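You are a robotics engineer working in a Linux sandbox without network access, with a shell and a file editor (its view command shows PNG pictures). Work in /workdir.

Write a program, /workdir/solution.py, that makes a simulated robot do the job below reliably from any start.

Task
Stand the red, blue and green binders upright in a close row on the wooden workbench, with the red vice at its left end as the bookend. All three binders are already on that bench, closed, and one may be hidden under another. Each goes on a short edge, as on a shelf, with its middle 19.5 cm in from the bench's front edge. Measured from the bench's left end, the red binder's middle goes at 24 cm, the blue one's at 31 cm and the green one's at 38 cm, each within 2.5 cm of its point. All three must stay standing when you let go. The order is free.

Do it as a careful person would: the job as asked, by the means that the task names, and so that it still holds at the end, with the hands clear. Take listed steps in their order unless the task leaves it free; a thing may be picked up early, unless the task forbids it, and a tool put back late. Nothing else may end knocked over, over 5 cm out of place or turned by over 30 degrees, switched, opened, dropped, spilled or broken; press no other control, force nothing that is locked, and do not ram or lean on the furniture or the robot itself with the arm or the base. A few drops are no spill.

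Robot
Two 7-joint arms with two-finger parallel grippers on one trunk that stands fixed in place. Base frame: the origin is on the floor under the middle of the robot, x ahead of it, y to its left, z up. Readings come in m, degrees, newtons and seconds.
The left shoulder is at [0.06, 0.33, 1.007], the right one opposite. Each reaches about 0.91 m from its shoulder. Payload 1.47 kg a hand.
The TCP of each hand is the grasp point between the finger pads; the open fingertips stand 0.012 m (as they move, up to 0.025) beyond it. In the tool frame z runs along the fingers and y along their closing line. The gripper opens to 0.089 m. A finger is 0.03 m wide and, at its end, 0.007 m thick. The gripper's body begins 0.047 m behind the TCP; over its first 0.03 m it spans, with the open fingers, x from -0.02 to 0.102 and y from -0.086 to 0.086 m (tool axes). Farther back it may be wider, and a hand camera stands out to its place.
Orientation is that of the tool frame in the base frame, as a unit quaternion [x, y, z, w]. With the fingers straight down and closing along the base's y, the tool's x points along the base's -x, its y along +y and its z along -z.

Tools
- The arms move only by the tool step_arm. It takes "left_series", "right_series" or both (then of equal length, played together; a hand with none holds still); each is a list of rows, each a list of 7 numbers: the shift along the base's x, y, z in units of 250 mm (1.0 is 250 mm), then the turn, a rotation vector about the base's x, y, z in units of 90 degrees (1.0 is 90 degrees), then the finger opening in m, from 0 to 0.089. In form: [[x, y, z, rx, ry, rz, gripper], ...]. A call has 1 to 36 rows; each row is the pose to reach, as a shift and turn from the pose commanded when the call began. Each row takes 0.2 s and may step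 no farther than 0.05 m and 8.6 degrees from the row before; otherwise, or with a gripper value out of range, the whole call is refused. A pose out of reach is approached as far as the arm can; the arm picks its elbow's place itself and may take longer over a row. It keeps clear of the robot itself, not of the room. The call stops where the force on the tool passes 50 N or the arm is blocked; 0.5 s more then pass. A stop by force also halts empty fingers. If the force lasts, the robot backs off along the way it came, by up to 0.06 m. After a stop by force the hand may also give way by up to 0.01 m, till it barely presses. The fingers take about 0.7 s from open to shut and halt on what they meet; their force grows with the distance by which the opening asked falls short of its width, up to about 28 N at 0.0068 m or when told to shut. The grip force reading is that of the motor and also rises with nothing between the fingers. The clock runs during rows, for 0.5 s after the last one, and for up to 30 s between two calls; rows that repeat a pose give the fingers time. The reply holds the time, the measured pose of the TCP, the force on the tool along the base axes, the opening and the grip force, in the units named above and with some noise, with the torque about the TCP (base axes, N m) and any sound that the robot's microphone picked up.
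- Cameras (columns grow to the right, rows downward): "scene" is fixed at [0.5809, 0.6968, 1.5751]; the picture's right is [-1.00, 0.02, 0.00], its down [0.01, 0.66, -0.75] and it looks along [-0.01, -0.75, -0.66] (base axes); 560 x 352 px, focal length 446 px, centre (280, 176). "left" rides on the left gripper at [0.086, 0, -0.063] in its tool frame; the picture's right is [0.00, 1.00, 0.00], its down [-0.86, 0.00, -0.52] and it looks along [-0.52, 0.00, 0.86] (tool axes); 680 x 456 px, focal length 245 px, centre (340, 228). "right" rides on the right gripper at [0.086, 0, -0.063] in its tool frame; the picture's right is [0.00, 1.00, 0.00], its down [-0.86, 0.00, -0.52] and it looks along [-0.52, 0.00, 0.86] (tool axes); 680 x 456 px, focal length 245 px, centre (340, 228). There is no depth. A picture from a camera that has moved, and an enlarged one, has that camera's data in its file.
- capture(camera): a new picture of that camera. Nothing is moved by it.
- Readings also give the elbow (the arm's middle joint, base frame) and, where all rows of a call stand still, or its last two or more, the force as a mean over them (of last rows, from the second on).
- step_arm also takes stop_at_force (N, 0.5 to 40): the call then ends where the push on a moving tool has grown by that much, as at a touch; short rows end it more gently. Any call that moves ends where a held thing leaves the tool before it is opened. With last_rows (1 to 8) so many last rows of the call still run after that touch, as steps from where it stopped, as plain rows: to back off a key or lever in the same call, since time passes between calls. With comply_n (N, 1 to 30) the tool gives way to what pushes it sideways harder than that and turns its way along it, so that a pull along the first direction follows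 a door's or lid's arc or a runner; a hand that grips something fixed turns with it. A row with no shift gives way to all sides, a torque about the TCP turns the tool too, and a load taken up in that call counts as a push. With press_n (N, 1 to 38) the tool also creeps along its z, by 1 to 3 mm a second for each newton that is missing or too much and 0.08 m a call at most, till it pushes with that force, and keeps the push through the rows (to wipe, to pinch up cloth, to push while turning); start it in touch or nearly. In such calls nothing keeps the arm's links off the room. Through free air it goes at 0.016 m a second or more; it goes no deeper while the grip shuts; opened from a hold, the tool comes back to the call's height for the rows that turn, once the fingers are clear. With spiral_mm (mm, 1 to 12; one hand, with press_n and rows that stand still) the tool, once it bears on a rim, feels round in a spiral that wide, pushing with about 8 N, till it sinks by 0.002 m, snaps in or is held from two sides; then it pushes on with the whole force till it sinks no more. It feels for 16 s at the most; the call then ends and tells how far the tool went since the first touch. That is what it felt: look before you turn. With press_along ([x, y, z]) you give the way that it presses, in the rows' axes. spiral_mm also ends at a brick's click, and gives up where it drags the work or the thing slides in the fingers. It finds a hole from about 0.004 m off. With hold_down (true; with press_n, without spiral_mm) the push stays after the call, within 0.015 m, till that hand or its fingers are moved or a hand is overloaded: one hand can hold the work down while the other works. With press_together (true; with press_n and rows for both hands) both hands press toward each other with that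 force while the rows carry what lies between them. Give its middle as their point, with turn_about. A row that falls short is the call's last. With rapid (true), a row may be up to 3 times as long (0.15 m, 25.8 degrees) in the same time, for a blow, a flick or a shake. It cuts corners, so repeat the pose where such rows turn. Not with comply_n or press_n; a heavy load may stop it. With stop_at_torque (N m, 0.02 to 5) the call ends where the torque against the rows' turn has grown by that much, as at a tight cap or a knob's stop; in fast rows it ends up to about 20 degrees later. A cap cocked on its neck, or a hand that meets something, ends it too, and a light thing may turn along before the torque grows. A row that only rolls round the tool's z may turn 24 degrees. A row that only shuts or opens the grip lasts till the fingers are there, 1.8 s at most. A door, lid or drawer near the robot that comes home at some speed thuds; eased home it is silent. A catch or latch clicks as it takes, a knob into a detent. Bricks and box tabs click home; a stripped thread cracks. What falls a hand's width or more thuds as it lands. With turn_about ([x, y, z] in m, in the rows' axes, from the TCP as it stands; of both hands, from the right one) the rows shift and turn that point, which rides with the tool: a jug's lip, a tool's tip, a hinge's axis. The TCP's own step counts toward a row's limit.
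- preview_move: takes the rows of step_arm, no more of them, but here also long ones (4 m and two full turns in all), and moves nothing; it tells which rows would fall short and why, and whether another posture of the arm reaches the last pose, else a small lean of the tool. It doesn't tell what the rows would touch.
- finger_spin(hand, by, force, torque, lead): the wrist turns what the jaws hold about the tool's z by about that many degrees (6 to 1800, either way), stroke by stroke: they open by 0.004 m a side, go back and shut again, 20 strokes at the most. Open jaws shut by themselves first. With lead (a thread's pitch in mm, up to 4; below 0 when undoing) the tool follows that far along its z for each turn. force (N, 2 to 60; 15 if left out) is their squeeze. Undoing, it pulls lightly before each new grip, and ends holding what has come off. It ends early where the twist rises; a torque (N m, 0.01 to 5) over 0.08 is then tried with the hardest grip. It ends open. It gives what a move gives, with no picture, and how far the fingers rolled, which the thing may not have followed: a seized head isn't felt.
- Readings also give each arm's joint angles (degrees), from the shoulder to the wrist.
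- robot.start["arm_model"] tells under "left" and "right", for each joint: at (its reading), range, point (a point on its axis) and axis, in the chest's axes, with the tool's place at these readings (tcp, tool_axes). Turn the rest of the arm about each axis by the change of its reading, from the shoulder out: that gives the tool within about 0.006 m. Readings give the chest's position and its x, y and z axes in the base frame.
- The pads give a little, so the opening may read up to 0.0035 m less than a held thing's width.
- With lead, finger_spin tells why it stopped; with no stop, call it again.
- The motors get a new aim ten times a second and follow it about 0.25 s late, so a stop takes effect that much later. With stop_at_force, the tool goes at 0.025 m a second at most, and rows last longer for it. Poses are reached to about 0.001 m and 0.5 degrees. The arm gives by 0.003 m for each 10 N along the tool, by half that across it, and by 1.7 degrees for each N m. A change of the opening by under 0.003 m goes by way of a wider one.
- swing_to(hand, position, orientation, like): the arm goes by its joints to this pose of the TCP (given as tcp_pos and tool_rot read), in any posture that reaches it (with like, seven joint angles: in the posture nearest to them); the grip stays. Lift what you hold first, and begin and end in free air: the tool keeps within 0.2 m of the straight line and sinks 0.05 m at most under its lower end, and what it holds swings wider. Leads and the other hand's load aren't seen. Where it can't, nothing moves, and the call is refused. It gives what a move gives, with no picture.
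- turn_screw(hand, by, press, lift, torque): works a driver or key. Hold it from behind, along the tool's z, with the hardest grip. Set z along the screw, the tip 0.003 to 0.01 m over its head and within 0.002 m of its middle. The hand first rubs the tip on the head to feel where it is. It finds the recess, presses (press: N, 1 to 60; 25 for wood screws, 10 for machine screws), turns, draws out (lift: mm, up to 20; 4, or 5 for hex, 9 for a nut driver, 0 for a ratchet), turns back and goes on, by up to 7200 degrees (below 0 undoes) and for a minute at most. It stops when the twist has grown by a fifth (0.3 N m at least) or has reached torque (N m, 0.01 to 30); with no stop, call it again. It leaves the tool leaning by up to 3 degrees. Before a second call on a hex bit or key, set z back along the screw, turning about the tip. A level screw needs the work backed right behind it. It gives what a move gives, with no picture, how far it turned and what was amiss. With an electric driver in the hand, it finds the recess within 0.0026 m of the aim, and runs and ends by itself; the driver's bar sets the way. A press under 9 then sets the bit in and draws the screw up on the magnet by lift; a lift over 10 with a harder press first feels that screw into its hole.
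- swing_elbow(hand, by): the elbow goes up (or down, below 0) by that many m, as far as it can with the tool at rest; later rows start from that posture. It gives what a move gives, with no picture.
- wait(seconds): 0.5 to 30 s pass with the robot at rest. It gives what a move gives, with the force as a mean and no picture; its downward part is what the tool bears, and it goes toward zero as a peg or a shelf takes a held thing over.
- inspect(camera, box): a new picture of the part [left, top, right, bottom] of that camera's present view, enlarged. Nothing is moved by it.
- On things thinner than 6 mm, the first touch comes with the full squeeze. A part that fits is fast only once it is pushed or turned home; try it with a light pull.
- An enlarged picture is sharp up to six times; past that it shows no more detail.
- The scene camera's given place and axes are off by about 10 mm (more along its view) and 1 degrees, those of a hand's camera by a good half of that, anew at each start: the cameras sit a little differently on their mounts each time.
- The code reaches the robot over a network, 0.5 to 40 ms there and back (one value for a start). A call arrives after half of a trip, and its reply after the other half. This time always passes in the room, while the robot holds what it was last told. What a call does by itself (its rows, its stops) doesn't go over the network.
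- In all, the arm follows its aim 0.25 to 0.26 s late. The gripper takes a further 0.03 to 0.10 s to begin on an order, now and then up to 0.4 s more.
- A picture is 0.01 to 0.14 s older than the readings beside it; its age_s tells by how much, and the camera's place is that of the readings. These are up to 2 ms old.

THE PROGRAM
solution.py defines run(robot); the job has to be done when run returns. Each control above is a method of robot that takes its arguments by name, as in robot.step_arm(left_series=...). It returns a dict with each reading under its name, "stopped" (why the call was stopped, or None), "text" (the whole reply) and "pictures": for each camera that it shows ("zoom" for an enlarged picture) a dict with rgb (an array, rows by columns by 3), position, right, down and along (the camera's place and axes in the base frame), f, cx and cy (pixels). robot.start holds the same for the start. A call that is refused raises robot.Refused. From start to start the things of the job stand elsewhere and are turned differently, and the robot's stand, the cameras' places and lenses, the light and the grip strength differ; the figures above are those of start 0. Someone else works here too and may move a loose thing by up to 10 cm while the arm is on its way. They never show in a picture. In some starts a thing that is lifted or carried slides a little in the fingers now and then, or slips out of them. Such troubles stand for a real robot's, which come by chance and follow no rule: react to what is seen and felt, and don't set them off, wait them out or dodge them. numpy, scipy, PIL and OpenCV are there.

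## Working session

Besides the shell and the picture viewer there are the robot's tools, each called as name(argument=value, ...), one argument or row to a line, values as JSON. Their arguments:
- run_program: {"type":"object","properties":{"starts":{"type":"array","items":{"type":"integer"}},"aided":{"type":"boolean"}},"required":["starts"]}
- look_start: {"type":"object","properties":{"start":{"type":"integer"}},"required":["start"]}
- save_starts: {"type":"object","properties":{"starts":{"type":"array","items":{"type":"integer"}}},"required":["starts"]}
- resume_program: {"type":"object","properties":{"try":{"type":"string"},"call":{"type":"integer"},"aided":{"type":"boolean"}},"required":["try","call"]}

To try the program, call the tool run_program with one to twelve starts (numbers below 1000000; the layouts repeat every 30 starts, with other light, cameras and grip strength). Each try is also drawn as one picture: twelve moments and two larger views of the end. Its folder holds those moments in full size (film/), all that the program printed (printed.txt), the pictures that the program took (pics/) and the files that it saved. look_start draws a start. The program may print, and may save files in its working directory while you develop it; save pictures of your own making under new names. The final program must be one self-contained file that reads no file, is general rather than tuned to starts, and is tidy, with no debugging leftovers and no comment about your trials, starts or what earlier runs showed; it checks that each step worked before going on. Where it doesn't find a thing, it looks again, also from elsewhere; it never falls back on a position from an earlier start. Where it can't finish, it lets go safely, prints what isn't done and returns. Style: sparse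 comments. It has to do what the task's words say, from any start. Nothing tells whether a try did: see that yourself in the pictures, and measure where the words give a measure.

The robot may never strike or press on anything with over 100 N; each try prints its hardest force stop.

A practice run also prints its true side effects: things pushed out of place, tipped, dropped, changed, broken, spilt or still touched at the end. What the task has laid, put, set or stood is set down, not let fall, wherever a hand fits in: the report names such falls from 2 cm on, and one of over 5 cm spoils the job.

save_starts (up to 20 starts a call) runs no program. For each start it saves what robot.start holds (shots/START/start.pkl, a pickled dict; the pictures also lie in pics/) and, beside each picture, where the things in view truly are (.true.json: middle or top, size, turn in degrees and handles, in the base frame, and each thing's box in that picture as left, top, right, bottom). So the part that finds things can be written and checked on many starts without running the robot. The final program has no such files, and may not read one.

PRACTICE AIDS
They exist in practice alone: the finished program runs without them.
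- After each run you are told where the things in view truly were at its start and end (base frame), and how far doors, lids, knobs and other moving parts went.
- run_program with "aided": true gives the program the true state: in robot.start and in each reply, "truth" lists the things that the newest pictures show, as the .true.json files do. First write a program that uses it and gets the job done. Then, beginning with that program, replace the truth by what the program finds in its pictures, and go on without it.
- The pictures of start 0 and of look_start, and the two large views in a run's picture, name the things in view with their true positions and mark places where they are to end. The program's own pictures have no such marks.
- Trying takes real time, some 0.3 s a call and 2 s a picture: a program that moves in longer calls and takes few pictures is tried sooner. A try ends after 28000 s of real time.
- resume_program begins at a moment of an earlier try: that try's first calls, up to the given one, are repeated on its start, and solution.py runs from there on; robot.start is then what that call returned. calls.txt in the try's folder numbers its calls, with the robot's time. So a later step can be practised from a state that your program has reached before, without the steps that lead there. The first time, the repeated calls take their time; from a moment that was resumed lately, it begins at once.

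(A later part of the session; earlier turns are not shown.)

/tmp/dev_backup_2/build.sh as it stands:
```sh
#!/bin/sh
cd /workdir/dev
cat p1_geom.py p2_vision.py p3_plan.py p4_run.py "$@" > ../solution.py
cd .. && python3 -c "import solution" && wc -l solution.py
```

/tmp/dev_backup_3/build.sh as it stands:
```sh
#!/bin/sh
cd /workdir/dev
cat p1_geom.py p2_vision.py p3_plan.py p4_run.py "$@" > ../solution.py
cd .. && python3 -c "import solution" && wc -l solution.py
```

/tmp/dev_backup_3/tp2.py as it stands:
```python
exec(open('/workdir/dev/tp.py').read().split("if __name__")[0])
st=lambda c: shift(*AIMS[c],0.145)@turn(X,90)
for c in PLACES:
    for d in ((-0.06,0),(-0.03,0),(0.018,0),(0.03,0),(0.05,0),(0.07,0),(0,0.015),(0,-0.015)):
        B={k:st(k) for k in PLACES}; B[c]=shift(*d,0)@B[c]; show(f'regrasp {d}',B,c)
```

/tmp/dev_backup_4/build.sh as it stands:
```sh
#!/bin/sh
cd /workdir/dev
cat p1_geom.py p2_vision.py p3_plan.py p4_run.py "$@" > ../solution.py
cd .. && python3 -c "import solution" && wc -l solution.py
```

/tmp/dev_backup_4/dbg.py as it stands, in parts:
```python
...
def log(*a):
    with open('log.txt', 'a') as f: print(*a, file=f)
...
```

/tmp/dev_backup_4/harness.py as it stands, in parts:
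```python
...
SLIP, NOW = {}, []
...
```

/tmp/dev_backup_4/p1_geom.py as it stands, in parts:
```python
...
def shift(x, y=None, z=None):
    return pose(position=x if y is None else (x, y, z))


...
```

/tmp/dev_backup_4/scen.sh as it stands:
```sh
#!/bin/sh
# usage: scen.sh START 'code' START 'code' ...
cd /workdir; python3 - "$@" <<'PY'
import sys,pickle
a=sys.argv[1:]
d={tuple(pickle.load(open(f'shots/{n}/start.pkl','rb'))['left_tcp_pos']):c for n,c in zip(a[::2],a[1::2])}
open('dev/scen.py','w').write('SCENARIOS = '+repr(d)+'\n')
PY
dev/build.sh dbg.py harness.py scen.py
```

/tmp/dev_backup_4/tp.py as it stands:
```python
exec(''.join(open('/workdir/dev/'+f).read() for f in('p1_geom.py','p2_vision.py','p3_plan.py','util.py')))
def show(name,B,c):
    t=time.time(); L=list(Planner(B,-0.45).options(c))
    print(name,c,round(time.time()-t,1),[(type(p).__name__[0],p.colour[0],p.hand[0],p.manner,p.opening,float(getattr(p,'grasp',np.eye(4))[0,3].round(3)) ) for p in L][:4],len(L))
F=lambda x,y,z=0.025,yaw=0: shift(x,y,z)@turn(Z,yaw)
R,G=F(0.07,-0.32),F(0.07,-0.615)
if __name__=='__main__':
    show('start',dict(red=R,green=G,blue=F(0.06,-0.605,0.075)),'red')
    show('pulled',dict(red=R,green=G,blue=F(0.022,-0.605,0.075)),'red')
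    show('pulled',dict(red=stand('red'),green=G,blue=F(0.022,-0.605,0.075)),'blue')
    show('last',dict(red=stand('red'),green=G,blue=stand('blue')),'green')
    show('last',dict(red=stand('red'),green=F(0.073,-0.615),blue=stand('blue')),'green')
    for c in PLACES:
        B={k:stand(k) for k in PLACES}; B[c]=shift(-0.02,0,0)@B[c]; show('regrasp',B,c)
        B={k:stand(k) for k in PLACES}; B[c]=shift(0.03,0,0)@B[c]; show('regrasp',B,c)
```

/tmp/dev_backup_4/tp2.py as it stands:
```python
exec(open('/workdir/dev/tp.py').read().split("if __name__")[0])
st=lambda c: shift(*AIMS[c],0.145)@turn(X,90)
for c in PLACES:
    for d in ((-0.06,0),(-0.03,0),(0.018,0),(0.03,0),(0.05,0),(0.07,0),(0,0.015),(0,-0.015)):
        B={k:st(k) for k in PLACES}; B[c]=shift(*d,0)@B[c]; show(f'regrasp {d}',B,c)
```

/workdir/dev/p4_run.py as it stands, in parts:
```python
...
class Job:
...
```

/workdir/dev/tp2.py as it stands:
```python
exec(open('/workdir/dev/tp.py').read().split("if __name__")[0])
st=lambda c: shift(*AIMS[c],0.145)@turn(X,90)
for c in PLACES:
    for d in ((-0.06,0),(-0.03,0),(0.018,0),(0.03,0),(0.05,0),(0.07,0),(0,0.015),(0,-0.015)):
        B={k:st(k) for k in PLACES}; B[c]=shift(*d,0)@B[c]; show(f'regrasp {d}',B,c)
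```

```bash
cd /workdir; timeout 500 python3 dev/tp2.py 2>&1 | tail -20;  timeout 300 python3 dev/tp3.py 2>&1 | tail -20
```

```text
regrasp (0.05, 0) red 0.1 [] 0
regrasp (0.07, 0) red 0.1 [] 0
regrasp (0, 0.015) red 0.3 [('C', 'r', 'r', (0.07, -15), 0.089, -0.094), ('C', 'r', 'l', (0.07, -15), 0.089, -0.094), ('C', 'r', 'r', (0.07, -15), 0.089, -0.127), ('C', 'r', 'l', (0.07, -15), 0.089, -0.127)] 4
regrasp (0, -0.015) red 0.1 [] 0
regrasp (-0.06, 0) blue 0.6 [('C', 'b', 'r', (0, 0), 0.089, -0.094), ('C', 'b', 'r', (0, -15), 0.089, -0.1), ('C', 'b', 'r', (0.07, -15), 0.089, -0.094), ('C', 'b', 'l', (0, 0), 0.089, -0.094)] 12
regrasp (-0.03, 0) blue 0.5 [('C', 'b', 'r', (0, 0), 0.06, -0.094), ('C', 'b', 'r', (0, -15), 0.06, -0.1), ('C', 'b', 'r', (0.07, -15), 0.06, -0.094), ('C', 'b', 'l', (0, 0), 0.06, -0.094)] 12
regrasp (0.018, 0) blue 0.6 [('C', 'b', 'r', (0, 0), 0.06, -0.127), ('C', 'b', 'r', (0, -15), 0.06, -0.127), ('C', 'b', 'r', (0.07, -15), 0.06, -0.127), ('C', 'b', 'l', (0, 0), 0.06, -0.127)] 6
regrasp (0.03, 0) blue 0.3 [('C', 'b', 'r', (0, 0), 0.06, -0.127), ('C', 'b', 'r', (0.07, -15), 0.06, -0.127), ('C', 'b', 'l', (0, 0), 0.06, -0.127), ('C', 'b', 'l', (0.07, -15), 0.06, -0.127)] 4
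regrasp (0.05, 0) blue 0.1 [] 0
regrasp (0.07, 0) blue 0.2 [] 0
regrasp (0, 0.015) blue 0.2 [] 0
regrasp (0, -0.015) blue 0.1 [] 0
regrasp (-0.06, 0) green 1.1 [('C', 'g', 'r', (0, 0), 0.089, -0.094), ('C', 'g', 'r', (0, -15), 0.089, -0.1), ('C', 'g', 'r', (0.07, -15), 0.089, -0.094), ('C', 'g', 'l', (0, 0), 0.089, -0.094)] 24
regrasp (-0.03, 0) green 1.0 [('C', 'g', 'r', (0, 0), 0.06, -0.094), ('C', 'g', 'r', (0, -15), 0.06, -0.1), ('C', 'g', 'r', (0.07, -15), 0.06, -0.094), ('C', 'g', 'l', (0, 0), 0.06, -0.094)] 24
regrasp (0.018, 0) green 0.8 [('C', 'g', 'r', (0, 0), 0.06, -0.127), ('C', 'g', 'r', (0, -15), 0.06, -0.127), ('C', 'g', 'r', (0.07, -15), 0.06, -0.127), ('C', 'g', 'l', (0, 0), 0.06, -0.127)] 12
regrasp (0.03, 0) green 0.4 [('C', 'g', 'r', (0, 0), 0.06, -0.127), ('C', 'g', 'r', (0.07, -15), 0.06, -0.127), ('C', 'g', 'l', (0, 0), 0.06, -0.127), ('C', 'g', 'l', (0.07, -15), 0.06, -0.127)] 8
regrasp (0.05, 0) green 0.2 [] 0
regrasp (0.07, 0) green 0.1 [] 0
regrasp (0, 0.015) green 0.1 [] 0
regrasp (0, -0.015) green 0.6 [('C', 'g', 'r', (0, 0), 0.089, -0.094), ('C', 'g', 'r', (0, -15), 0.089, -0.1), ('C', 'g', 'r', (0.07, -15), 0.089, -0.094), ('C', 'g', 'l', (0, 0), 0.089, -0.094)] 24
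propped red 1.5 [('C', 'r', 'r', (0, 0), 0.089, -0.094), ('C', 'r', 'r', (0, -15), 0.089, -0.1), ('C', 'r', 'l', (0, 0), 0.089, -0.094), ('C', 'r', 'l', (0, -15), 0.089, -0.1)] 16
leaning red 2.6 [('C', 'r', 'r', (0, 0), 0.089, -0.094), ('C', 'r', 'r', (0, -15), 0.089, -0.1), ('C', 'r', 'r', (0.07, -15), 0.089, -0.094), ('C', 'r', 'l', (0, 0), 0.089, -0.094)] 28
leaning0 red 0.9 [('C', 'r', 'r', (0, 15), 0.089, -0.1), ('C', 'r', 'r', (-0.05, 15), 0.089, -0.094), ('C', 'r', 'r', (-0.05, 30), 0.089, -0.094), ('C', 'r', 'l', (0, 15), 0.089, -0.1)] 12
leaning1 red 0.3 [] 0
yawed red 0.1 [('P', 'b', 'r', ('hook', 65), 0.089, 0.0), ('P', 'b', 'l', ('hook', 65), 0.089, 0.0), ('P', 'b', 'r', ('hook', 55), 0.089, 0.0), ('P', 'b', 'l', ('hook', 55), 0.089, 0.0)] 6
yawed- red 0.4 [('C', 'r', 'r', (0, 0), 0.089, -0.094), ('C', 'r', 'l', (0, 0), 0.089, -0.094)] 2
back red 0.7 [('P', 'r', 'l', ('hook', 65), 0.089, 0.0), ('P', 'r', 'r', ('hook', 65), 0.089, 0.0), ('P', 'r', 'l', ('hook', 55), 0.089, 0.0), ('P', 'r', 'r', ('hook', 55), 0.089, 0.0)] 12
on green blue 0.6 [('C', 'b', 'l', (0.07, 0), 0.089, -0.094), ('C', 'b', 'l', (0.07, -15), 0.089, -0.094), ('C', 'b', 'r', (0.07, 0), 0.089, -0.094), ('C', 'b', 'r', (0.07, -15), 0.089, -0.094)] 8
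blue left blue 0.9 [('C', 'b', 'r', (0.07, 0), 0.089, -0.094), ('C', 'b', 'l', (0.07, 0), 0.089, -0.094), ('C', 'b', 'r', (0.07, 0), 0.089, -0.094), ('C', 'b', 'l', (0.07, 0), 0.089, -0.094)] 16
blue lean blue 1.5 [('C', 'b', 'l', (0, 0), 0.089, -0.094), ('C', 'b', 'l', (0, -15), 0.089, -0.1), ('C', 'b', 'l', (0, 15), 0.089, -0.094), ('C', 'b', 'l', (-0.05, 15), 0.089, -0.094)] 36
blue lean on red blue 2.0 [('C', 'b', 'r', (0, 0), 0.089, -0.094), ('C', 'b', 'r', (0, -15), 0.089, -0.1), ('C', 'b', 'r', (0.07, -15), 0.089, -0.094), ('C', 'b', 'r', (0, 15), 0.089, -0.094)] 44
green lean on blue green 1.9 [('C', 'g', 'r', (0, 0), 0.089, -0.094), ('C', 'g', 'r', (0, -15), 0.089, -0.1), ('C', 'g', 'r', (0.07, -15), 0.089, -0.094), ('C', 'g', 'r', (0, 15), 0.089, -0.094)] 44
green near green 2.1 [('C', 'g', 'r', (0, 0), 0.089, -0.097), ('C', 'g', 'r', (0, -15), 0.089, -0.1), ('C', 'g', 'r', (0.07, -15), 0.089, -0.1), ('C', 'g', 'l', (0, 0), 0.089, -0.097)] 36
leaning2 red 1.0 [('C', 'r', 'r', (-0.05, 15), 0.06, -0.094), ('C', 'r', 'r', (-0.05, 30), 0.089, -0.094), ('C', 'r', 'l', (-0.05, 15), 0.06, -0.094), ('C', 'r', 'l', (-0.05, 30), 0.089, -0.094)] 4
leaning3 red 0.9 [('C', 'r', 'r', (-0.05, 15), 0.089, -0.094), ('C', 'r', 'r', (-0.05, 30), 0.089, -0.094), ('C', 'r', 'l', (-0.05, 15), 0.089, -0.094), ('C', 'r', 'l', (-0.05, 30), 0.089, -0.094)] 8
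```

```bash
cd /workdir; cat >> dev/harness.py <<'EOF'
_slide_align = Job.align
SLIDE = {}
def slide_align(self, hand, T, grasp):
    grasp = _slide_align(self, hand, T, grasp)
    colour = NOW[-1]
    n, d = SLIDE.get(colour, (None, None))
    if n == SLIP['n', colour]:
        down = T[2, :3] * (1, 1, 0) / norm(T[2, :2])
        log('HARNESS slide', colour); grasp = shift(-d * down) @ grasp
    return grasp
Job.align = slide_align
EOF
ls shots | tr '\n' ' '; cat dev/dbg.py; cat dev/sl.sh
dev/scen.sh 3 'SLIDE.update(red=(2,0.009),blue=(5,0.009),green=(3,0.009))' 4 'SLIDE.update(red=(3,0.014),blue=(2,0.012),green=(4,0.014))' 5 'SLIDE.update(red=(4,0.012),blue=(6,0.014),green=(2,0.014))' 6 'SLIDE.update(red=(1,0.009),blue=(3,0.012),green=(1,0.012))'
```

```text
0 1 10 1000 1001 1002 1003 1004 1005 1006 1007 1008 1009 1010 1011 1012 1013 1014 1015 1016 1017 1018 1019 1020 1021 1022 1023 1024 1025 1026 1027 1028 1029 1030 1031 1032 1033 1034 1035 1036 1037 1038 1039 1040 1041 1042 1043 1044 1045 1046 1047 1048 1049 1050 1051 1052 1053 1054 1055 1056 1057 1058 11 12 13 14 15 16 17 18 19 2 20 21 22 23 233 24 25 26 27 28 29 3 30 31 32 33 34 35 36 37 38 39 4 5 6 7 8 9 

import pickle, time
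np.set_printoptions(precision=3, suppress=True, linewidth=220)
def attitude(T):
    return Rotation.from_matrix((T @ inv(LEVEL_HAND))[:3, :3]).as_euler("ZYX", degrees=True)
def log(*a):
    with open('log.txt', 'a') as f: print(*a, file=f)
def desc(T):
    return None if T is None else f"{(T[:3,3]*1000).round().astype(int)} {Rotation.from_matrix(T[:3,:3]).as_euler('ZYX',degrees=True).round().astype(int)}"
TRUTH = {}
def note(r):
    if 'truth' in r:
        for t in r['truth']:
            if t['name'] == 'fitting bench top': TRUTH['origin'] = np.array(t['top']) + (-0.325, 0.75, 0)
        TRUTH['b'] = [t for t in r['truth'] if 'binder' in t['name']]
def vs_truth(T):
    if 'origin' not in TRUTH or not TRUTH['b']: return ''
    e = min((T[:3, 3] - (np.array(t['centre']) - TRUTH['origin']) for t in TRUTH['b']), key=norm)
    return f"err {(e*1000).round().astype(int)}"
class Spy:
    def __init__(s, robot): s.r = robot; s.start = robot.start; s.Refused = robot.Refused; note(robot.start); s.n = 0; s.pics = []
    def __getattr__(s, name):
        def call(**kw):
            s.n += 1
            try: r = getattr(s.r, name)(**kw)
            except s.Refused as e:
                log(s.n, name, 'REFUSED', e); raise
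            if name == 'capture': note(r); s.pics.append((kw['camera'], s.n))
            elif name == 'preview_move': log(s.n, '  preview', list(kw)[0], r['text'][:150])
            else:
                h = kw.get('hand') or list(kw)[0].split('_')[0]
                T = inv(JOB[0].rig.bench) @ pose(Rotation.from_quat(r[h + '_tool_rot']).as_matrix(), r[h + '_tcp_pos'])
                extra = [k for k in r['text'].split('\n') if not k.startswith(('left_', 'right_', 't:', 'chest', 'stopped', 'left joints allow', 'right joints allow'))]
                log(s.n, ' ', name[:5], h[0], r['t'], (T[:3, 3] * 1000).round().astype(int), attitude(T).round().astype(int), 'F', r[h + '_ft_force'], 'w', r[h + '_grip_width'],
                    'q', np.round(r[h + '_joint angles']).astype(int), (r['stopped'] or '')[:70], extra or '')
            return r
        return call
JOB = []
_init = Job.__init__
def init(self, robot): JOB.append(self); _init(self, Spy(robot))
Job.__init__ = init
def wrap(cls, name, after):
    f = getattr(cls, name)
    def g(self, *a, **k):
        t = time.process_time(); r = f(self, *a, **k); after(self, a, r, time.process_time() - t); return r
    setattr(cls, name, g)
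def _state(self):
    pickle.dump((self.rig.bench, {h: (c.error, c.gains) for h, c in self.rig.cameras.items()}), open('calib.pkl', 'wb'))
wrap(Job, 'find_workplace', lambda s, a, r, t: (_state(s), log('BENCH', desc(s.rig.bench), (s.rig.bench[:3, 3] - TRUTH.get('origin', 0)).round(4), round(t, 1))))
wrap(Job, 'refresh', lambda s, a, r, t: log('REFRESH', len(a[0]), round(t, 1), ' | '.join(f"{c}{'' if c in r else '?'} {desc(T)} {vs_truth(T)}" for c, T in s.binders.items())))
wrap(Search, 'track', lambda s, a, r, t: log('TRACK', s.colour, 'exp', desc(a[0]), 'got', desc(r), '' if r is None else (vs_truth(r), round(s.fit(r, r)[1], 2)), round(t, 1)))
wrap(Job, 'choose', lambda s, a, r, t: log('PLAN', r and (type(r).__name__, r.colour, r.hand, r.manner, r.opening, getattr(r,'grasp',np.eye(4))[0,3].round(3)), round(t, 1)))

CALLS = []
_view = Rig.view
def view(self, hand):
    v = _view(self, hand); v.index = len(self.robot.pics) - 1; return v
Rig.view = view
_sinit = Search.__init__
def sinit(self, views, colour, binders): _sinit(self, views, colour, binders); self.B = dict(binders)
Search.__init__ = sinit
def record(kind):
    def f(s, a, r, t):
        CALLS.append((kind, [v.index for v in s.views], s.colour, s.B, a, r, [np.array(x['centre']) - TRUTH['origin'] for x in TRUTH['b']] if 'origin' in TRUTH else None))
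        pickle.dump(CALLS, open('calls.pkl', 'wb'))
    return f
wrap(Search, 'track', record('track')); wrap(Search, 'locate', record('locate'))
#!/bin/sh
for r in "$@"; do echo "== $r"; grep -v "^[0-9]* *step_\|^[0-9]* *swing\|every row" /workdir/runs/$r/log.txt | sed 's/np.float64//; s/  */ /g; s/\[ /[/g' | cut -c1-${W:-200}; done
1256 solution.py
```

run_program(
  starts=[3,4,5,6],
  aided=true,
)

```text
start 3: the program ran to its end; ended at 226 s after 121 calls; force stops 0; side effects: none; picture: runs/041_start3/film.png
truly, at the start (base frame, m): report binder middle [0.6, 0.13, 0.925], turned 26.0 degrees; fitting bench top top [0.855, -0.3, 0.9], turned -90.0 degrees; report binder middle [0.59, -0.155, 0.975], turned 50.0 degrees; report binder middle [0.6, -0.165, 0.925], turned 20.0 degrees; vice screw bar middle [0.45, 0.36, 0.946], turned to -0.0 degrees (shut 0.0, open 200.0); vice jaw middle [0.525, 0.36, 0.97], slid to -0.0 (shut 0.0, open 0.08)
truly, at the end (base frame, m): report binder middle [0.724, 0.211, 1.045], turned 90.0 degrees; fitting bench top top [0.855, -0.3, 0.9], turned -90.0 degrees; report binder middle [0.723, 0.138, 1.045], turned 90.0 degrees; report binder middle [0.724, 0.063, 1.045], turned 90.0 degrees; vice jaw middle [0.525, 0.36, 0.97], slid to -0.0 (shut 0.0, open 0.08); vice screw bar middle [0.45, 0.36, 0.946], turned to -0.0 degrees (shut 0.0, open 200.0)
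truly, parts that move: vice screw bar turns from 0 (shut) to 200 (open) degrees: -0 at the start, -0 to -0 on the way, -0 at the end; vice jaw slides from 0 (shut) to 80 (open) mm: -0 at the start, -0 to -0 on the way, -0 at the end
All three binders stand in their places.

start 4: the program ran to its end; ended at 246 s after 139 calls; force stops 0; side effects: none; picture: runs/041_start4/film.png
truly, at the start (base frame, m): report binder middle [0.6, 0.08, 0.925], turned 26.0 degrees; fitting bench top top [0.855, -0.35, 0.9], turned -90.0 degrees; report binder middle [0.59, -0.205, 0.975], turned 50.0 degrees; report binder middle [0.6, -0.215, 0.925], turned 20.0 degrees; vice screw bar middle [0.45, 0.31, 0.946], turned to -0.0 degrees (shut 0.0, open 200.0); vice jaw middle [0.524, 0.31, 0.97], slid to -0.0 (shut 0.0, open 0.08)
truly, at the end (base frame, m): report binder middle [0.728, 0.164, 1.045], turned 90.0 degrees; fitting bench top top [0.855, -0.35, 0.9], turned -90.0 degrees; report binder middle [0.722, 0.088, 1.045], turned 90.0 degrees; report binder middle [0.721, 0.016, 1.045], turned 90.0 degrees; vice jaw middle [0.524, 0.31, 0.97], slid to -0.0 (shut 0.0, open 0.08); vice screw bar middle [0.45, 0.31, 0.946], turned to -0.0 degrees (shut 0.0, open 200.0)
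truly, parts that move: vice screw bar turns from 0 (shut) to 200 (open) degrees: -0 at the start, -0 to -0 on the way, -0 at the end; vice jaw slides from 0 (shut) to 80 (open) mm: -0 at the start, -0 to -0 on the way, -0 at the end
All three binders stand in their places.

start 5: the program ran to its end; ended at 260 s after 143 calls; force stops 0; side effects: none; picture: runs/041_start5/film.png
truly, at the start (base frame, m): report binder middle [0.65, 0.08, 0.925], turned 26.0 degrees; fitting bench top top [0.905, -0.35, 0.9], turned -90.0 degrees; report binder middle [0.64, -0.205, 0.975], turned 50.0 degrees; report binder middle [0.65, -0.215, 0.925], turned 20.0 degrees; vice screw bar middle [0.5, 0.31, 0.946], turned to -0.0 degrees (shut 0.0, open 200.0); vice jaw middle [0.574, 0.31, 0.97], slid to -0.0 (shut 0.0, open 0.08)
truly, at the end (base frame, m): report binder middle [0.772, 0.165, 1.045], turned 90.0 degrees; fitting bench top top [0.905, -0.35, 0.9], turned -90.0 degrees; report binder middle [0.774, 0.089, 1.045], turned 90.0 degrees; report binder middle [0.773, 0.013, 1.045], turned 90.0 degrees; vice jaw middle [0.574, 0.31, 0.97], slid to -0.0 (shut 0.0, open 0.08); vice screw bar middle [0.5, 0.31, 0.946], turned to -0.0 degrees (shut 0.0, open 200.0)
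truly, parts that move: vice screw bar turns from 0 (shut) to 200 (open) degrees: -0 at the start, -0 to -0 on the way, -0 at the end; vice jaw slides from 0 (shut) to 80 (open) mm: -0 at the start, -0 to -0 on the way, -0 at the end
Trouble with the blue binder: it has shifted in the fingers
All three binders stand in their places.

start 6: the program ran to its end; ended at 241 s after 135 calls; force stops 0; side effects: none; picture: runs/041_start6/film.png
truly, at the start (base frame, m): report binder middle [0.6, 0.13, 0.925], turned 26.0 degrees; fitting bench top top [0.855, -0.3, 0.9], turned -90.0 degrees; report binder middle [0.59, -0.155, 0.975], turned 50.0 degrees; report binder middle [0.6, -0.165, 0.925], turned 20.0 degrees; vice screw bar middle [0.45, 0.36, 0.946], turned to -0.0 degrees (shut 0.0, open 200.0); vice jaw middle [0.524, 0.36, 0.97], slid to -0.0 (shut 0.0, open 0.08)
truly, at the end (base frame, m): report binder middle [0.723, 0.213, 1.045], turned 90.0 degrees; fitting bench top top [0.855, -0.3, 0.9], turned -90.0 degrees; report binder middle [0.725, 0.138, 1.045], turned 89.0 degrees; report binder middle [0.725, 0.064, 1.045], turned 90.0 degrees; vice jaw middle [0.524, 0.36, 0.97], slid to -0.0 (shut 0.0, open 0.08); vice screw bar middle [0.45, 0.36, 0.946], turned to -0.0 degrees (shut 0.0, open 200.0)
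truly, parts that move: vice screw bar turns from 0 (shut) to 200 (open) degrees: -0 at the start, -0 to -0 on the way, -0 at the end; vice jaw slides from 0 (shut) to 80 (open) mm: -0 at the start, -0 to -0 on the way, -0 at the end
All three binders stand in their places.
```

```bash
cd /workdir; W=170 dev/sl.sh 041_start5 | head -70; dev/build.sh; awk 'length>120' solution.py; python3 -m pyflakes solution.py 2>&1 | head
```

```text
== 041_start5
BENCH [579 399 900] [0 0 0] [-0.001 -0.001 0. ] 19.6
HARNESS SLIDE.update(red=(4,0.012),blue=(6,0.014),green=(2,0.014))
REFRESH 2 5.0 red [71 -320 25] [0 0 0] err [1 0 0] | blue [61 -608 75] [0 0 0] err [1 -3 0] | green? [61 -608 25] [0 0 0] err [-9 7 0]
HARNESS done
REFRESH 2 5.1 red [71 -320 25] [0 0 0] err [1 0 0] | blue [61 -608 75] [0 0 0] err [1 -3 0] | green? [61 -608 25] [0 0 0] err [-9 7 0]
PLAN ('Carry', 'red', 'right', (0, 0), 0.089, (-0.097)) 0.1
REFRESH 1 0.3 red [71 -321 25] [0 0 0] err [1 -1 0] | blue [61 -607 75] [0 0 0] err [1 -2 0] | green? [61 -608 25] [0 0 0] err [-9 7 0]
TRACK red exp [71 -321 25] [0 0 0] got [71 -321 25] [0 0 0] ('err [1 -1 0]', (0.94)) 0.4
TRACK red exp [70 -320 94] [0 1 29] got [69 -320 94] [0 1 29] ('err [0 -1 -1]', (0.92)) 0.4
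TRACK red exp [71 -320 141] [0 0 60] got None 0.4
TRACK red exp [71 -321 149] [0 0 90] got [70 -321 150] [0 2 90] ('err [1 0 1]', (0.92)) 0.6
TRACK red exp [71 -235 149] [0 -1 90] got [69 -235 150] [0 2 90] ('err [0 1 2]', (0.91)) 0.4
HARNESS slide red
TRACK red exp [195 -234 147] [0 0 90] got [195 -234 149] [0 2 90] ('err [2 1 1]', (0.66)) 0.6
REFRESH 2 3.7 red [193 -235 145] [0 0 90] err [1 0 0] | blue [60 -609 75] [0 0 0] err [0 -3 0] | green? [60 -609 25] [0 0 0] err [-10 6 0]
PLAN ('Push', 'blue', 'right', ('hook', 65), 0.089, (0.0)) 0.3
REFRESH 1 0.2 red [194 -235 145] [0 0 90] err [2 0 0] | blue [60 -608 75] [0 0 0] err [0 -2 0] | green? [60 -609 25] [0 0 0] err [-10 6 0]
REFRESH 2 1.0 red [193 -235 145] [0 0 90] err [1 0 0] | blue [17 -609 75] [0 0 0] err [0 -2 0] | green [70 -616 25] [0 0 0] err [0 -1 0]
PLAN ('Carry', 'blue', 'right', (0.07, 0), 0.089, (-0.094)) 0.2
REFRESH 1 0.1 red [194 -235 145] [0 0 90] err [2 0 0] | blue [17 -608 75] [0 0 0] err [0 -1 0] | green [70 -616 25] [0 0 0] err [0 -1 0]
TRACK blue exp [18 -609 75] [0 0 0] got [18 -608 75] [0 0 0] ('err [1 -1 0]', (0.92)) 0.4
TRACK blue exp [26 -608 151] [1 3 30] got None 0.2
TRACK blue exp [49 -609 209] [0 11 59] got [47 -608 213] [-1 12 59] ('err [0 1 1]', (0.92)) 0.4
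TRACK blue exp [88 -608 232] [0 25 90] got [87 -608 238] [0 26 90] ('err [-1 1 2]', (0.94)) 0.4
TRACK blue exp [122 -400 182] [0 25 90] got [121 -400 187] [0 26 90] ('err [0 0 2]', (0.88)) 0.4
TRACK blue exp [51 -400 146] [0 0 90] got [47 -400 152] [0 3 90] ('err [0 1 2]', (0.9)) 0.4
HARNESS slide blue
REFRESH 2 0.2 red [192 -234 145] [0 0 90] err [0 1 0] | blue [50 -402 145] [1 0 90] err [0 0 0] | green [71 -614 25] [0 0 0] err [1 1 0]
PLAN ('Carry', 'blue', 'left', (0, 0), 0.089, (-0.094)) 0.1
REFRESH 1 0.2 red [192 -233 145] [0 0 90] err [0 2 0] | blue [50 -401 145] [0 0 90] err [0 1 0] | green [71 -615 25] [0 0 0] err [1 0 0]
TRACK blue exp [50 -403 145] [0 0 90] got [50 -403 145] [0 0 90] ('err [0 0 0]', (0.93)) 0.4
TRACK blue exp [51 -403 146] [0 1 90] got [51 -403 147] [0 1 90] ('err [0 0 1]', (0.94)) 0.4
TRACK blue exp [49 -310 148] [0 0 90] got [49 -310 147] [0 1 90] ('err [0 1 0]', (0.94)) 0.4
TRACK blue exp [196 -309 148] [0 -1 90] got [196 -309 146] [0 0 90] ('err [1 1 0]', (0.89)) 0.4
REFRESH 2 0.3 red [193 -235 145] [0 0 90] err [1 0 0] | blue [194 -311 145] [0 0 90] err [0 0 0] | green [71 -616 25] [0 0 0] err [1 -1 0]
PLAN ('Carry', 'green', 'right', (0, 0), 0.089, (-0.097)) 0.1
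REFRESH 1 0.5 red [193 -235 145] [0 0 90] err [1 0 0] | blue [195 -312 145] [0 0 90] err [1 -1 0] | green [72 -616 25] [0 0 0] err [2 -1 0]
TRACK green exp [70 -617 25] [0 0 0] got [72 -616 25] [0 0 0] ('err [2 -1 0]', (0.93)) 0.4
TRACK green exp [72 -617 95] [0 0 30] got None 0.3
TRACK green exp [71 -616 141] [0 0 60] got [71 -615 142] [-1 1 60] ('err [0 1 0]', (0.88)) 0.4
HARNESS slide green
TRACK green exp [72 -616 147] [0 0 90] got [72 -616 149] [0 1 90] ('err [1 2 1]', (0.93)) 0.4
TRACK green exp [71 -384 148] [0 0 90] got [72 -384 150] [0 1 90] ('err [1 2 2]', (0.89)) 0.4
TRACK green exp [196 -385 147] [0 0 90] got [195 -385 150] [0 1 90] ('err [0 2 2]', (0.75)) 0.4
REFRESH 2 0.8 red [193 -235 145] [0 0 90] err [1 0 0] | blue [195 -311 145] [0 0 90] err [1 0 0] | green [192 -387 145] [0 0 90] err [-1 0 0]
PLAN None 0.0
1119 solution.py
python3.13: No module named pyflakes
```

run_program(
  starts=[120000,130021,140042,150003,160024,170045,180006,190027,200048,210009,220030,230051],
)

```text
start 120000: the program ran to its end; ended at 245 s after 134 calls; force stops 0; side effects: none; picture: runs/042_start120000/film.png
truly, at the start (base frame, m): report binder middle [0.65, 0.18, 0.925], turned 26.0 degrees; report binder middle [0.64, -0.105, 0.975], turned 50.0 degrees; report binder middle [0.65, -0.115, 0.925], turned 20.0 degrees; vice screw bar middle [0.5, 0.41, 0.946], turned to -0.0 degrees (shut 0.0, open 200.0); vice jaw middle [0.575, 0.41, 0.97], slid to -0.0 (shut 0.0, open 0.08)
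truly, at the end (base frame, m): report binder middle [0.776, 0.265, 1.045], turned 90.0 degrees; fitting bench top top [0.905, -0.25, 0.9], turned -90.0 degrees; report binder middle [0.774, 0.19, 1.045], turned 90.0 degrees; report binder middle [0.774, 0.114, 1.045], turned 90.0 degrees; vice jaw middle [0.575, 0.41, 0.97], slid to -0.0 (shut 0.0, open 0.08); vice screw bar middle [0.5, 0.41, 0.946], turned to -0.0 degrees (shut 0.0, open 200.0)
truly, parts that move: vice screw bar turns from 0 (shut) to 200 (open) degrees: -0 at the start, -0 to -0 on the way, -0 at the end; vice jaw slides from 0 (shut) to 80 (open) mm: -0 at the start, -0 to -0 on the way, -0 at the end
All three binders stand in their places.

start 130021: the program ran to its end; ended at 225 s after 121 calls; force stops 0; side effects: none; picture: runs/042_start130021/film.png
truly, at the start (base frame, m): report binder middle [0.55, 0.13, 0.925], turned 26.0 degrees; report binder middle [0.54, -0.155, 0.975], turned 50.0 degrees; report binder middle [0.55, -0.165, 0.925], turned 20.0 degrees; vice screw bar middle [0.4, 0.36, 0.946], turned to -0.0 degrees (shut 0.0, open 200.0); vice jaw middle [0.474, 0.36, 0.97], slid to -0.0 (shut 0.0, open 0.08)
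truly, at the end (base frame, m): report binder middle [0.673, 0.216, 1.045], turned 91.0 degrees; fitting bench top top [0.805, -0.3, 0.9], turned -90.0 degrees; report binder middle [0.676, 0.14, 1.045], turned 90.0 degrees; report binder middle [0.676, 0.065, 1.045], turned 91.0 degrees; vice jaw middle [0.474, 0.36, 0.97], slid to -0.0 (shut 0.0, open 0.08); vice screw bar middle [0.4, 0.36, 0.946], turned to -0.0 degrees (shut 0.0, open 200.0)
truly, parts that move: vice screw bar turns from 0 (shut) to 200 (open) degrees: -0 at the start, -0 to -0 on the way, -0 at the end; vice jaw slides from 0 (shut) to 80 (open) mm: -0 at the start, -0 to -0 on the way, -0 at the end
All three binders stand in their places.

start 140042: the program ran to its end; ended at 218 s after 115 calls; force stops 0; side effects: none; picture: runs/042_start140042/film.png
truly, at the start (base frame, m): report binder middle [0.55, 0.18, 0.925], turned 26.0 degrees; fitting bench top top [0.805, -0.25, 0.9], turned -90.0 degrees; report binder middle [0.54, -0.105, 0.975], turned 50.0 degrees; report binder middle [0.55, -0.115, 0.925], turned 20.0 degrees; vice screw bar middle [0.4, 0.41, 0.946], turned to -0.0 degrees (shut 0.0, open 200.0); vice jaw middle [0.475, 0.41, 0.97], slid to -0.0 (shut 0.0, open 0.08)
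truly, at the end (base frame, m): report binder middle [0.673, 0.262, 1.045], turned 90.0 degrees; fitting bench top top [0.805, -0.25, 0.9], turned -90.0 degrees; report binder middle [0.676, 0.188, 1.045], turned 90.0 degrees; report binder middle [0.672, 0.112, 1.045], turned 90.0 degrees; vice jaw middle [0.475, 0.41, 0.97], slid to -0.0 (shut 0.0, open 0.08); vice screw bar middle [0.4, 0.41, 0.946], turned to -0.0 degrees (shut 0.0, open 200.0)
truly, parts that move: vice screw bar turns from 0 (shut) to 200 (open) degrees: -0 at the start, -0 to -0 on the way, -0 at the end; vice jaw slides from 0 (shut) to 80 (open) mm: -0 at the start, -0 to -0 on the way, -0 at the end
All three binders stand in their places.

start 150003: the program ran to its end; ended at 216 s after 118 calls; force stops 0; side effects: none; picture: runs/042_start150003/film.png
truly, at the start (base frame, m): report binder middle [0.6, 0.13, 0.925], turned 26.0 degrees; fitting bench top top [0.855, -0.3, 0.9], turned -90.0 degrees; report binder middle [0.59, -0.155, 0.975], turned 50.0 degrees; report binder middle [0.6, -0.165, 0.925], turned 20.0 degrees; vice screw bar middle [0.45, 0.36, 0.946], turned to -0.0 degrees (shut 0.0, open 200.0); vice jaw middle [0.524, 0.36, 0.97], slid to -0.0 (shut 0.0, open 0.08)
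truly, at the end (base frame, m): report binder middle [0.724, 0.217, 1.045], turned 90.0 degrees; fitting bench top top [0.855, -0.3, 0.9], turned -90.0 degrees; report binder middle [0.723, 0.14, 1.045], turned 90.0 degrees; report binder middle [0.728, 0.063, 1.045], turned 89.0 degrees; vice jaw middle [0.524, 0.36, 0.97], slid to -0.0 (shut 0.0, open 0.08); vice screw bar middle [0.45, 0.36, 0.946], turned to -0.0 degrees (shut 0.0, open 200.0)
truly, parts that move: vice screw bar turns from 0 (shut) to 200 (open) degrees: -0 at the start, -0 to -0 on the way, -0 at the end; vice jaw slides from 0 (shut) to 80 (open) mm: -0 at the start, -0 to -0 on the way, -0 at the end
All three binders stand in their places.

start 160024: the program ran to its end; ended at 222 s after 116 calls; force stops 0; side effects: none; picture: runs/042_start160024/film.png
truly, at the start (base frame, m): report binder middle [0.6, 0.08, 0.925], turned 26.0 degrees; fitting bench top top [0.855, -0.35, 0.9], turned -90.0 degrees; report binder middle [0.59, -0.205, 0.975], turned 50.0 degrees; report binder middle [0.6, -0.215, 0.925], turned 20.0 degrees; vice screw bar middle [0.45, 0.31, 0.946], turned to -0.0 degrees (shut 0.0, open 200.0); vice jaw middle [0.524, 0.31, 0.97], slid to -0.0 (shut 0.0, open 0.08)
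truly, at the end (base frame, m): report binder middle [0.723, 0.165, 1.045], turned 89.0 degrees; fitting bench top top [0.855, -0.35, 0.9], turned -90.0 degrees; report binder middle [0.723, 0.091, 1.045], turned 90.0 degrees; report binder middle [0.723, 0.015, 1.045], turned 90.0 degrees; vice jaw middle [0.524, 0.31, 0.97], slid to -0.0 (shut 0.0, open 0.08); vice screw bar middle [0.45, 0.31, 0.946], turned to -0.0 degrees (shut 0.0, open 200.0)
truly, parts that move: vice screw bar turns from 0 (shut) to 200 (open) degrees: -0 at the start, -0 to -0 on the way, -0 at the end; vice jaw slides from 0 (shut) to 80 (open) mm: -0 at the start, -0 to -0 on the way, -0 at the end
All three binders stand in their places.

start 170045: the program ran to its end; ended at 213 s after 118 calls; force stops 0; side effects: none; picture: runs/042_start170045/film.png
truly, at the start (base frame, m): report binder middle [0.65, 0.08, 0.925], turned 26.0 degrees; fitting bench top top [0.905, -0.35, 0.9], turned -90.0 degrees; report binder middle [0.64, -0.205, 0.975], turned 50.0 degrees; report binder middle [0.65, -0.215, 0.925], turned 20.0 degrees; vice screw bar middle [0.5, 0.31, 0.946], turned to -0.0 degrees (shut 0.0, open 200.0); vice jaw middle [0.574, 0.31, 0.97], slid to -0.0 (shut 0.0, open 0.08)
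truly, at the end (base frame, m): report binder middle [0.772, 0.167, 1.045], turned 90.0 degrees; fitting bench top top [0.905, -0.35, 0.9], turned -90.0 degrees; report binder middle [0.771, 0.09, 1.045], turned 90.0 degrees; report binder middle [0.773, 0.018, 1.045], turned 90.0 degrees; vice jaw middle [0.574, 0.31, 0.97], slid to -0.0 (shut 0.0, open 0.08); vice screw bar middle [0.5, 0.31, 0.946], turned to -0.0 degrees (shut 0.0, open 200.0)
truly, parts that move: vice screw bar turns from 0 (shut) to 200 (open) degrees: -0 at the start, -0 to -0 on the way, -0 at the end; vice jaw slides from 0 (shut) to 80 (open) mm: -0 at the start, -0 to -0 on the way, -0 at the end
All three binders stand in their places.

start 180006: the program ran to its end; ended at 217 s after 120 calls; force stops 0; side effects: none; picture: runs/042_start180006/film.png
truly, at the start (base frame, m): report binder middle [0.6, 0.13, 0.925], turned 26.0 degrees; fitting bench top top [0.855, -0.3, 0.9], turned -90.0 degrees; report binder middle [0.59, -0.155, 0.975], turned 50.0 degrees; report binder middle [0.6, -0.165, 0.925], turned 20.0 degrees; vice screw bar middle [0.45, 0.36, 0.946], turned to -0.0 degrees (shut 0.0, open 200.0); vice jaw middle [0.525, 0.36, 0.97], slid to -0.0 (shut 0.0, open 0.08)
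truly, at the end (base frame, m): report binder middle [0.723, 0.216, 1.045], turned 91.0 degrees; fitting bench top top [0.855, -0.3, 0.9], turned -90.0 degrees; report binder middle [0.721, 0.139, 1.045], turned 90.0 degrees; report binder middle [0.723, 0.064, 1.045], turned 89.0 degrees; vice jaw middle [0.525, 0.36, 0.97], slid to -0.0 (shut 0.0, open 0.08); vice screw bar middle [0.45, 0.36, 0.946], turned to -0.0 degrees (shut 0.0, open 200.0)
truly, parts that move: vice screw bar turns from 0 (shut) to 200 (open) degrees: -0 at the start, -0 to -0 on the way, -0 at the end; vice jaw slides from 0 (shut) to 80 (open) mm: -0 at the start, -0 to -0 on the way, -0 at the end
All three binders stand in their places.

start 190027: the program ran to its end; ended at 218 s after 121 calls; force stops 0; side effects: none; picture: runs/042_start190027/film.png
truly, at the start (base frame, m): report binder middle [0.6, 0.18, 0.925], turned 26.0 degrees; fitting bench top top [0.855, -0.25, 0.9], turned -90.0 degrees; report binder middle [0.59, -0.105, 0.975], turned 50.0 degrees; report binder middle [0.6, -0.115, 0.925], turned 20.0 degrees; vice screw bar middle [0.45, 0.41, 0.946], turned to -0.0 degrees (shut 0.0, open 200.0); vice jaw middle [0.525, 0.41, 0.97], slid to -0.0 (shut 0.0, open 0.08)
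truly, at the end (base frame, m): report binder middle [0.727, 0.265, 1.045], turned 90.0 degrees; fitting bench top top [0.855, -0.25, 0.9], turned -90.0 degrees; report binder middle [0.723, 0.189, 1.045], turned 90.0 degrees; report binder middle [0.726, 0.116, 1.045], turned 90.0 degrees; vice jaw middle [0.525, 0.41, 0.97], slid to -0.0 (shut 0.0, open 0.08); vice screw bar middle [0.45, 0.41, 0.946], turned to -0.0 degrees (shut 0.0, open 200.0)
truly, parts that move: vice screw bar turns from 0 (shut) to 200 (open) degrees: -0 at the start, -0 to -0 on the way, -0 at the end; vice jaw slides from 0 (shut) to 80 (open) mm: -0 at the start, -0 to -0 on the way, -0 at the end
All three binders stand in their places.

start 200048: the program ran to its end; ended at 220 s after 118 calls; force stops 0; side effects: none; picture: runs/042_start200048/film.png
truly, at the start (base frame, m): report binder middle [0.65, 0.13, 0.925], turned 26.0 degrees; report binder middle [0.64, -0.155, 0.975], turned 50.0 degrees; report binder middle [0.65, -0.165, 0.925], turned 20.0 degrees; vice screw bar middle [0.5, 0.36, 0.946], turned to -0.0 degrees (shut 0.0, open 200.0); vice jaw middle [0.575, 0.36, 0.97], slid to -0.0 (shut 0.0, open 0.08)
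truly, at the end (base frame, m): report binder middle [0.776, 0.217, 1.045], turned 90.0 degrees; fitting bench top top [0.905, -0.3, 0.9], turned -90.0 degrees; report binder middle [0.773, 0.14, 1.045], turned 90.0 degrees; report binder middle [0.774, 0.065, 1.045], turned 90.0 degrees; vice jaw middle [0.575, 0.36, 0.97], slid to -0.0 (shut 0.0, open 0.08); vice screw bar middle [0.5, 0.36, 0.946], turned to -0.0 degrees (shut 0.0, open 200.0)
truly, parts that move: vice screw bar turns from 0 (shut) to 200 (open) degrees: -0 at the start, -0 to -0 on the way, -0 at the end; vice jaw slides from 0 (shut) to 80 (open) mm: -0 at the start, -0 to -0 on the way, -0 at the end
All three binders stand in their places.

start 210009: the program ran to its end; ended at 222 s after 118 calls; force stops 0; side effects: none; picture: runs/042_start210009/film.png
truly, at the start (base frame, m): report binder middle [0.65, 0.18, 0.925], turned 26.0 degrees; fitting bench top top [0.905, -0.25, 0.9], turned -90.0 degrees; report binder middle [0.64, -0.105, 0.975], turned 50.0 degrees; report binder middle [0.65, -0.115, 0.925], turned 20.0 degrees; vice screw bar middle [0.5, 0.41, 0.946], turned to -0.0 degrees (shut 0.0, open 200.0); vice jaw middle [0.575, 0.41, 0.97], slid to -0.0 (shut 0.0, open 0.08)
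truly, at the end (base frame, m): report binder middle [0.774, 0.264, 1.045], turned 90.0 degrees; fitting bench top top [0.905, -0.25, 0.9], turned -90.0 degrees; report binder middle [0.774, 0.19, 1.045], turned 90.0 degrees; report binder middle [0.772, 0.114, 1.045], turned 89.0 degrees; vice jaw middle [0.575, 0.41, 0.97], slid to -0.0 (shut 0.0, open 0.08); vice screw bar middle [0.5, 0.41, 0.946], turned to -0.0 degrees (shut 0.0, open 200.0)
truly, parts that move: vice screw bar turns from 0 (shut) to 200 (open) degrees: -0 at the start, -0 to -0 on the way, -0 at the end; vice jaw slides from 0 (shut) to 80 (open) mm: -0 at the start, -0 to -0 on the way, -0 at the end
All three binders stand in their places.

start 220030: the program ran to its end; ended at 233 s after 126 calls; force stops 0; side effects: none; picture: runs/042_start220030/film.png
truly, at the start (base frame, m): report binder middle [0.6, 0.13, 0.925], turned 26.0 degrees; fitting bench top top [0.855, -0.3, 0.9], turned -90.0 degrees; report binder middle [0.59, -0.155, 0.975], turned 50.0 degrees; report binder middle [0.6, -0.165, 0.925], turned 20.0 degrees; vice screw bar middle [0.45, 0.36, 0.946], turned to -0.0 degrees (shut 0.0, open 200.0); vice jaw middle [0.524, 0.36, 0.97], slid to -0.0 (shut 0.0, open 0.08)
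truly, at the end (base frame, m): report binder middle [0.723, 0.214, 1.045], turned 90.0 degrees; fitting bench top top [0.855, -0.3, 0.9], turned -90.0 degrees; report binder middle [0.724, 0.138, 1.045], turned 90.0 degrees; report binder middle [0.723, 0.065, 1.045], turned 90.0 degrees; vice jaw middle [0.524, 0.36, 0.97], slid to -0.0 (shut 0.0, open 0.08); vice screw bar middle [0.45, 0.36, 0.946], turned to -0.0 degrees (shut 0.0, open 200.0)
truly, parts that move: vice screw bar turns from 0 (shut) to 200 (open) degrees: -0 at the start, -0 to -0 on the way, -0 at the end; vice jaw slides from 0 (shut) to 80 (open) mm: -0 at the start, -0 to -0 on the way, -0 at the end
All three binders stand in their places.

start 230051: the program ran to its end; ended at 214 s after 117 calls; force stops 0; side effects: none; picture: runs/042_start230051/film.png
truly, at the start (base frame, m): report binder middle [0.6, 0.08, 0.925], turned 26.0 degrees; fitting bench top top [0.855, -0.35, 0.9], turned -90.0 degrees; report binder middle [0.59, -0.205, 0.975], turned 50.0 degrees; report binder middle [0.6, -0.215, 0.925], turned 20.0 degrees; vice screw bar middle [0.45, 0.31, 0.946], turned to -0.0 degrees (shut 0.0, open 200.0); vice jaw middle [0.524, 0.31, 0.97], slid to -0.0 (shut 0.0, open 0.08)
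truly, at the end (base frame, m): report binder middle [0.725, 0.165, 1.045], turned 90.0 degrees; fitting bench top top [0.855, -0.35, 0.9], turned -90.0 degrees; report binder middle [0.724, 0.087, 1.045], turned 90.0 degrees; report binder middle [0.727, 0.014, 1.045], turned 90.0 degrees; vice jaw middle [0.524, 0.31, 0.97], slid to -0.0 (shut 0.0, open 0.08); vice screw bar middle [0.45, 0.31, 0.946], turned to -0.0 degrees (shut 0.0, open 200.0)
truly, parts that move: vice screw bar turns from 0 (shut) to 200 (open) degrees: -0 at the start, -0 to -0 on the way, -0 at the end; vice jaw slides from 0 (shut) to 80 (open) mm: -0 at the start, -0 to -0 on the way, -0 at the end
All three binders stand in their places.
```

View /workdir/runs/042_start120000/film.png

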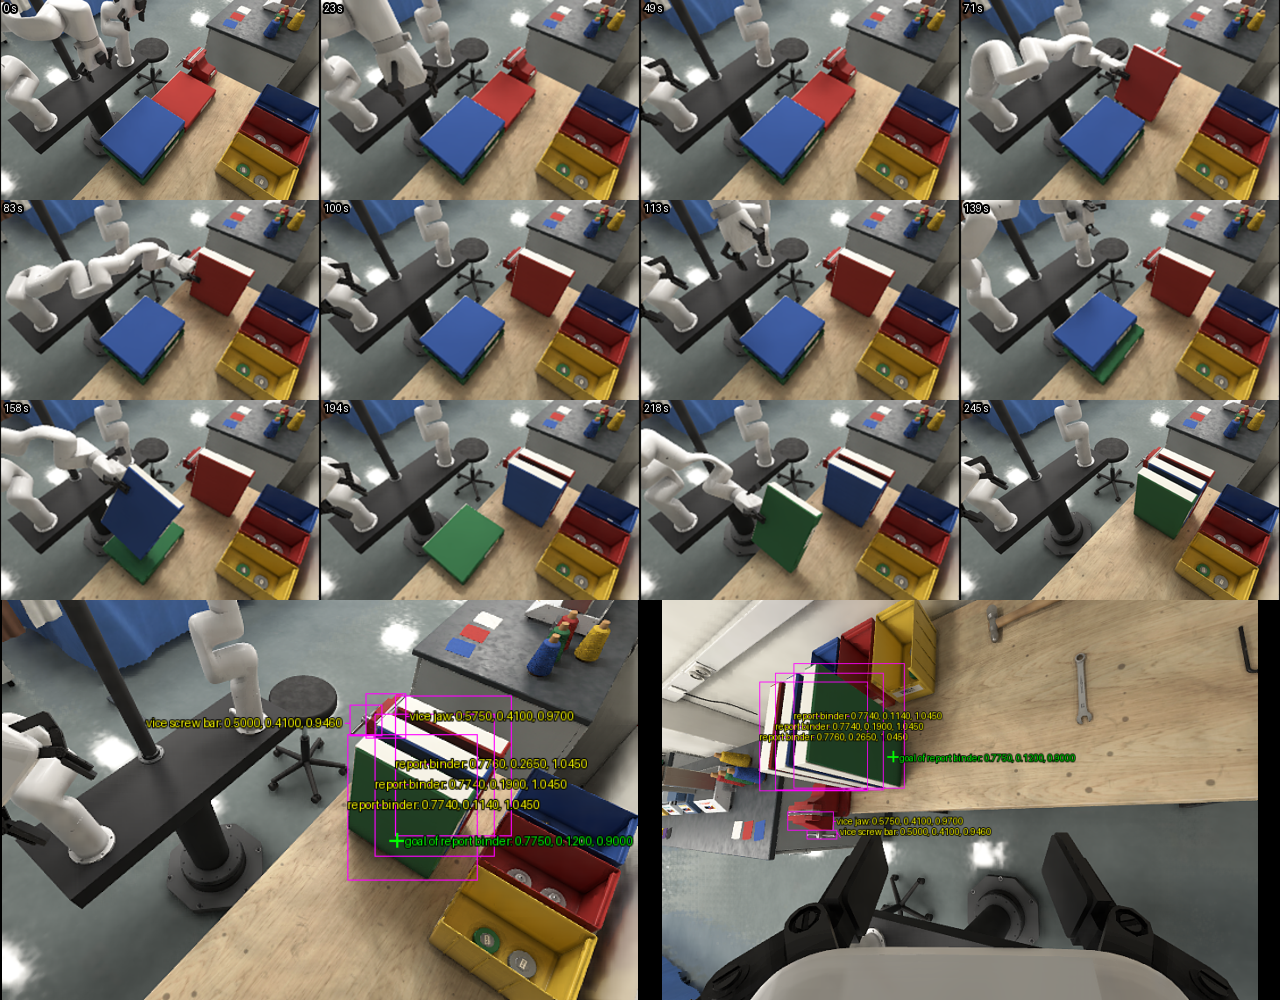

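```bash
cd /workdir; ls runs/042_start120000; cut -c1-150 runs/042_start120000/calls.txt | sed -n 15,140p
```

```text
calls.txt
film
film.png
pics
printed.txt
solution.py
15 25.6 s step_arm
16 25.6 s capture
17 44.4 s capture
18 44.4 s capture
19 49.4 s swing_to
20 54.1 s step_arm
21 54.2 s preview_move
22 57.9 s step_arm
23 57.9 s capture
24 61.3 s step_arm
25 63.0 s step_arm
26 63.0 s capture
27 66.2 s step_arm
28 66.2 s capture
29 67.9 s step_arm
30 71.2 s step_arm
31 71.2 s capture
32 74.0 s step_arm
33 74.0 s capture
34 77.3 s step_arm
35 77.4 s capture
36 79.0 s step_arm
37 82.7 s step_arm
38 83.8 s step_arm
39 84.9 s step_arm
40 86.1 s step_arm
41 86.1 s capture
42 87.8 s step_arm
43 89.9 s step_arm
44 91.2 s step_arm
45 93.0 s step_arm
46 96.7 s step_arm
47 99.6 s swing_to
48 101.1 s step_arm
49 101.1 s capture
50 101.2 s capture
51 106.9 s swing_to
52 106.9 s preview_move
53 108.2 s swing_to
54 112.9 s step_arm
55 112.9 s preview_move
56 115.8 s swing_to
57 117.8 s swing_to
58 117.9 s preview_move
59 122.0 s step_arm
60 122.0 s capture
61 125.1 s step_arm
62 128.2 s step_arm
63 130.1 s step_arm
64 133.5 s step_arm
65 134.8 s swing_to
66 135.9 s step_arm
67 135.9 s capture
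68 136.0 s capture
69 139.2 s swing_to
70 139.2 s preview_move
71 142.8 s step_arm
72 142.8 s capture
73 146.2 s step_arm
74 148.5 s step_arm
75 148.6 s capture
76 151.8 s step_arm
77 151.8 s capture
78 153.2 s step_arm
79 156.0 s step_arm
80 156.0 s capture
81 157.9 s step_arm
82 159.0 s step_arm
83 160.8 s step_arm
84 162.0 s step_arm
85 164.5 s step_arm
86 164.5 s capture
87 169.5 s step_arm
88 169.5 s capture
89 171.3 s step_arm
90 174.3 s step_arm
91 174.3 s capture
92 176.9 s step_arm
93 178.0 s step_arm
94 178.0 s capture
95 182.1 s step_arm
96 182.1 s capture
97 184.8 s step_arm
98 186.8 s step_arm
99 188.6 s step_arm
100 191.5 s step_arm
101 194.2 s swing_to
102 195.7 s step_arm
103 195.7 s capture
104 195.8 s capture
105 201.3 s step_arm
106 201.4 s preview_move
107 205.5 s step_arm
108 205.5 s capture
109 208.9 s step_arm
110 211.2 s step_arm
111 211.3 s capture
112 214.5 s step_arm
113 214.5 s capture
114 216.0 s step_arm
115 218.3 s step_arm
116 218.3 s capture
117 222.1 s step_arm
118 222.1 s capture
119 226.7 s step_arm
120 226.7 s capture
121 230.1 s step_arm
122 231.2 s step_arm
123 231.2 s capture
124 234.4 s step_arm
125 235.7 s step_arm
126 237.2 s step_arm
127 240.3 s step_arm
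128 243.1 s swing_to
129 244.7 s step_arm
130 244.7 s capture
131 244.7 s capture
```

```bash
cd /workdir; cp solution.py /tmp/solution_v4.py; mkdir -p /tmp/dev_backup_5; cp dev/p[1-4]_*.py /tmp/dev_backup_5/; dev/build.sh dbg.py
```

```text
1187 solution.py
```

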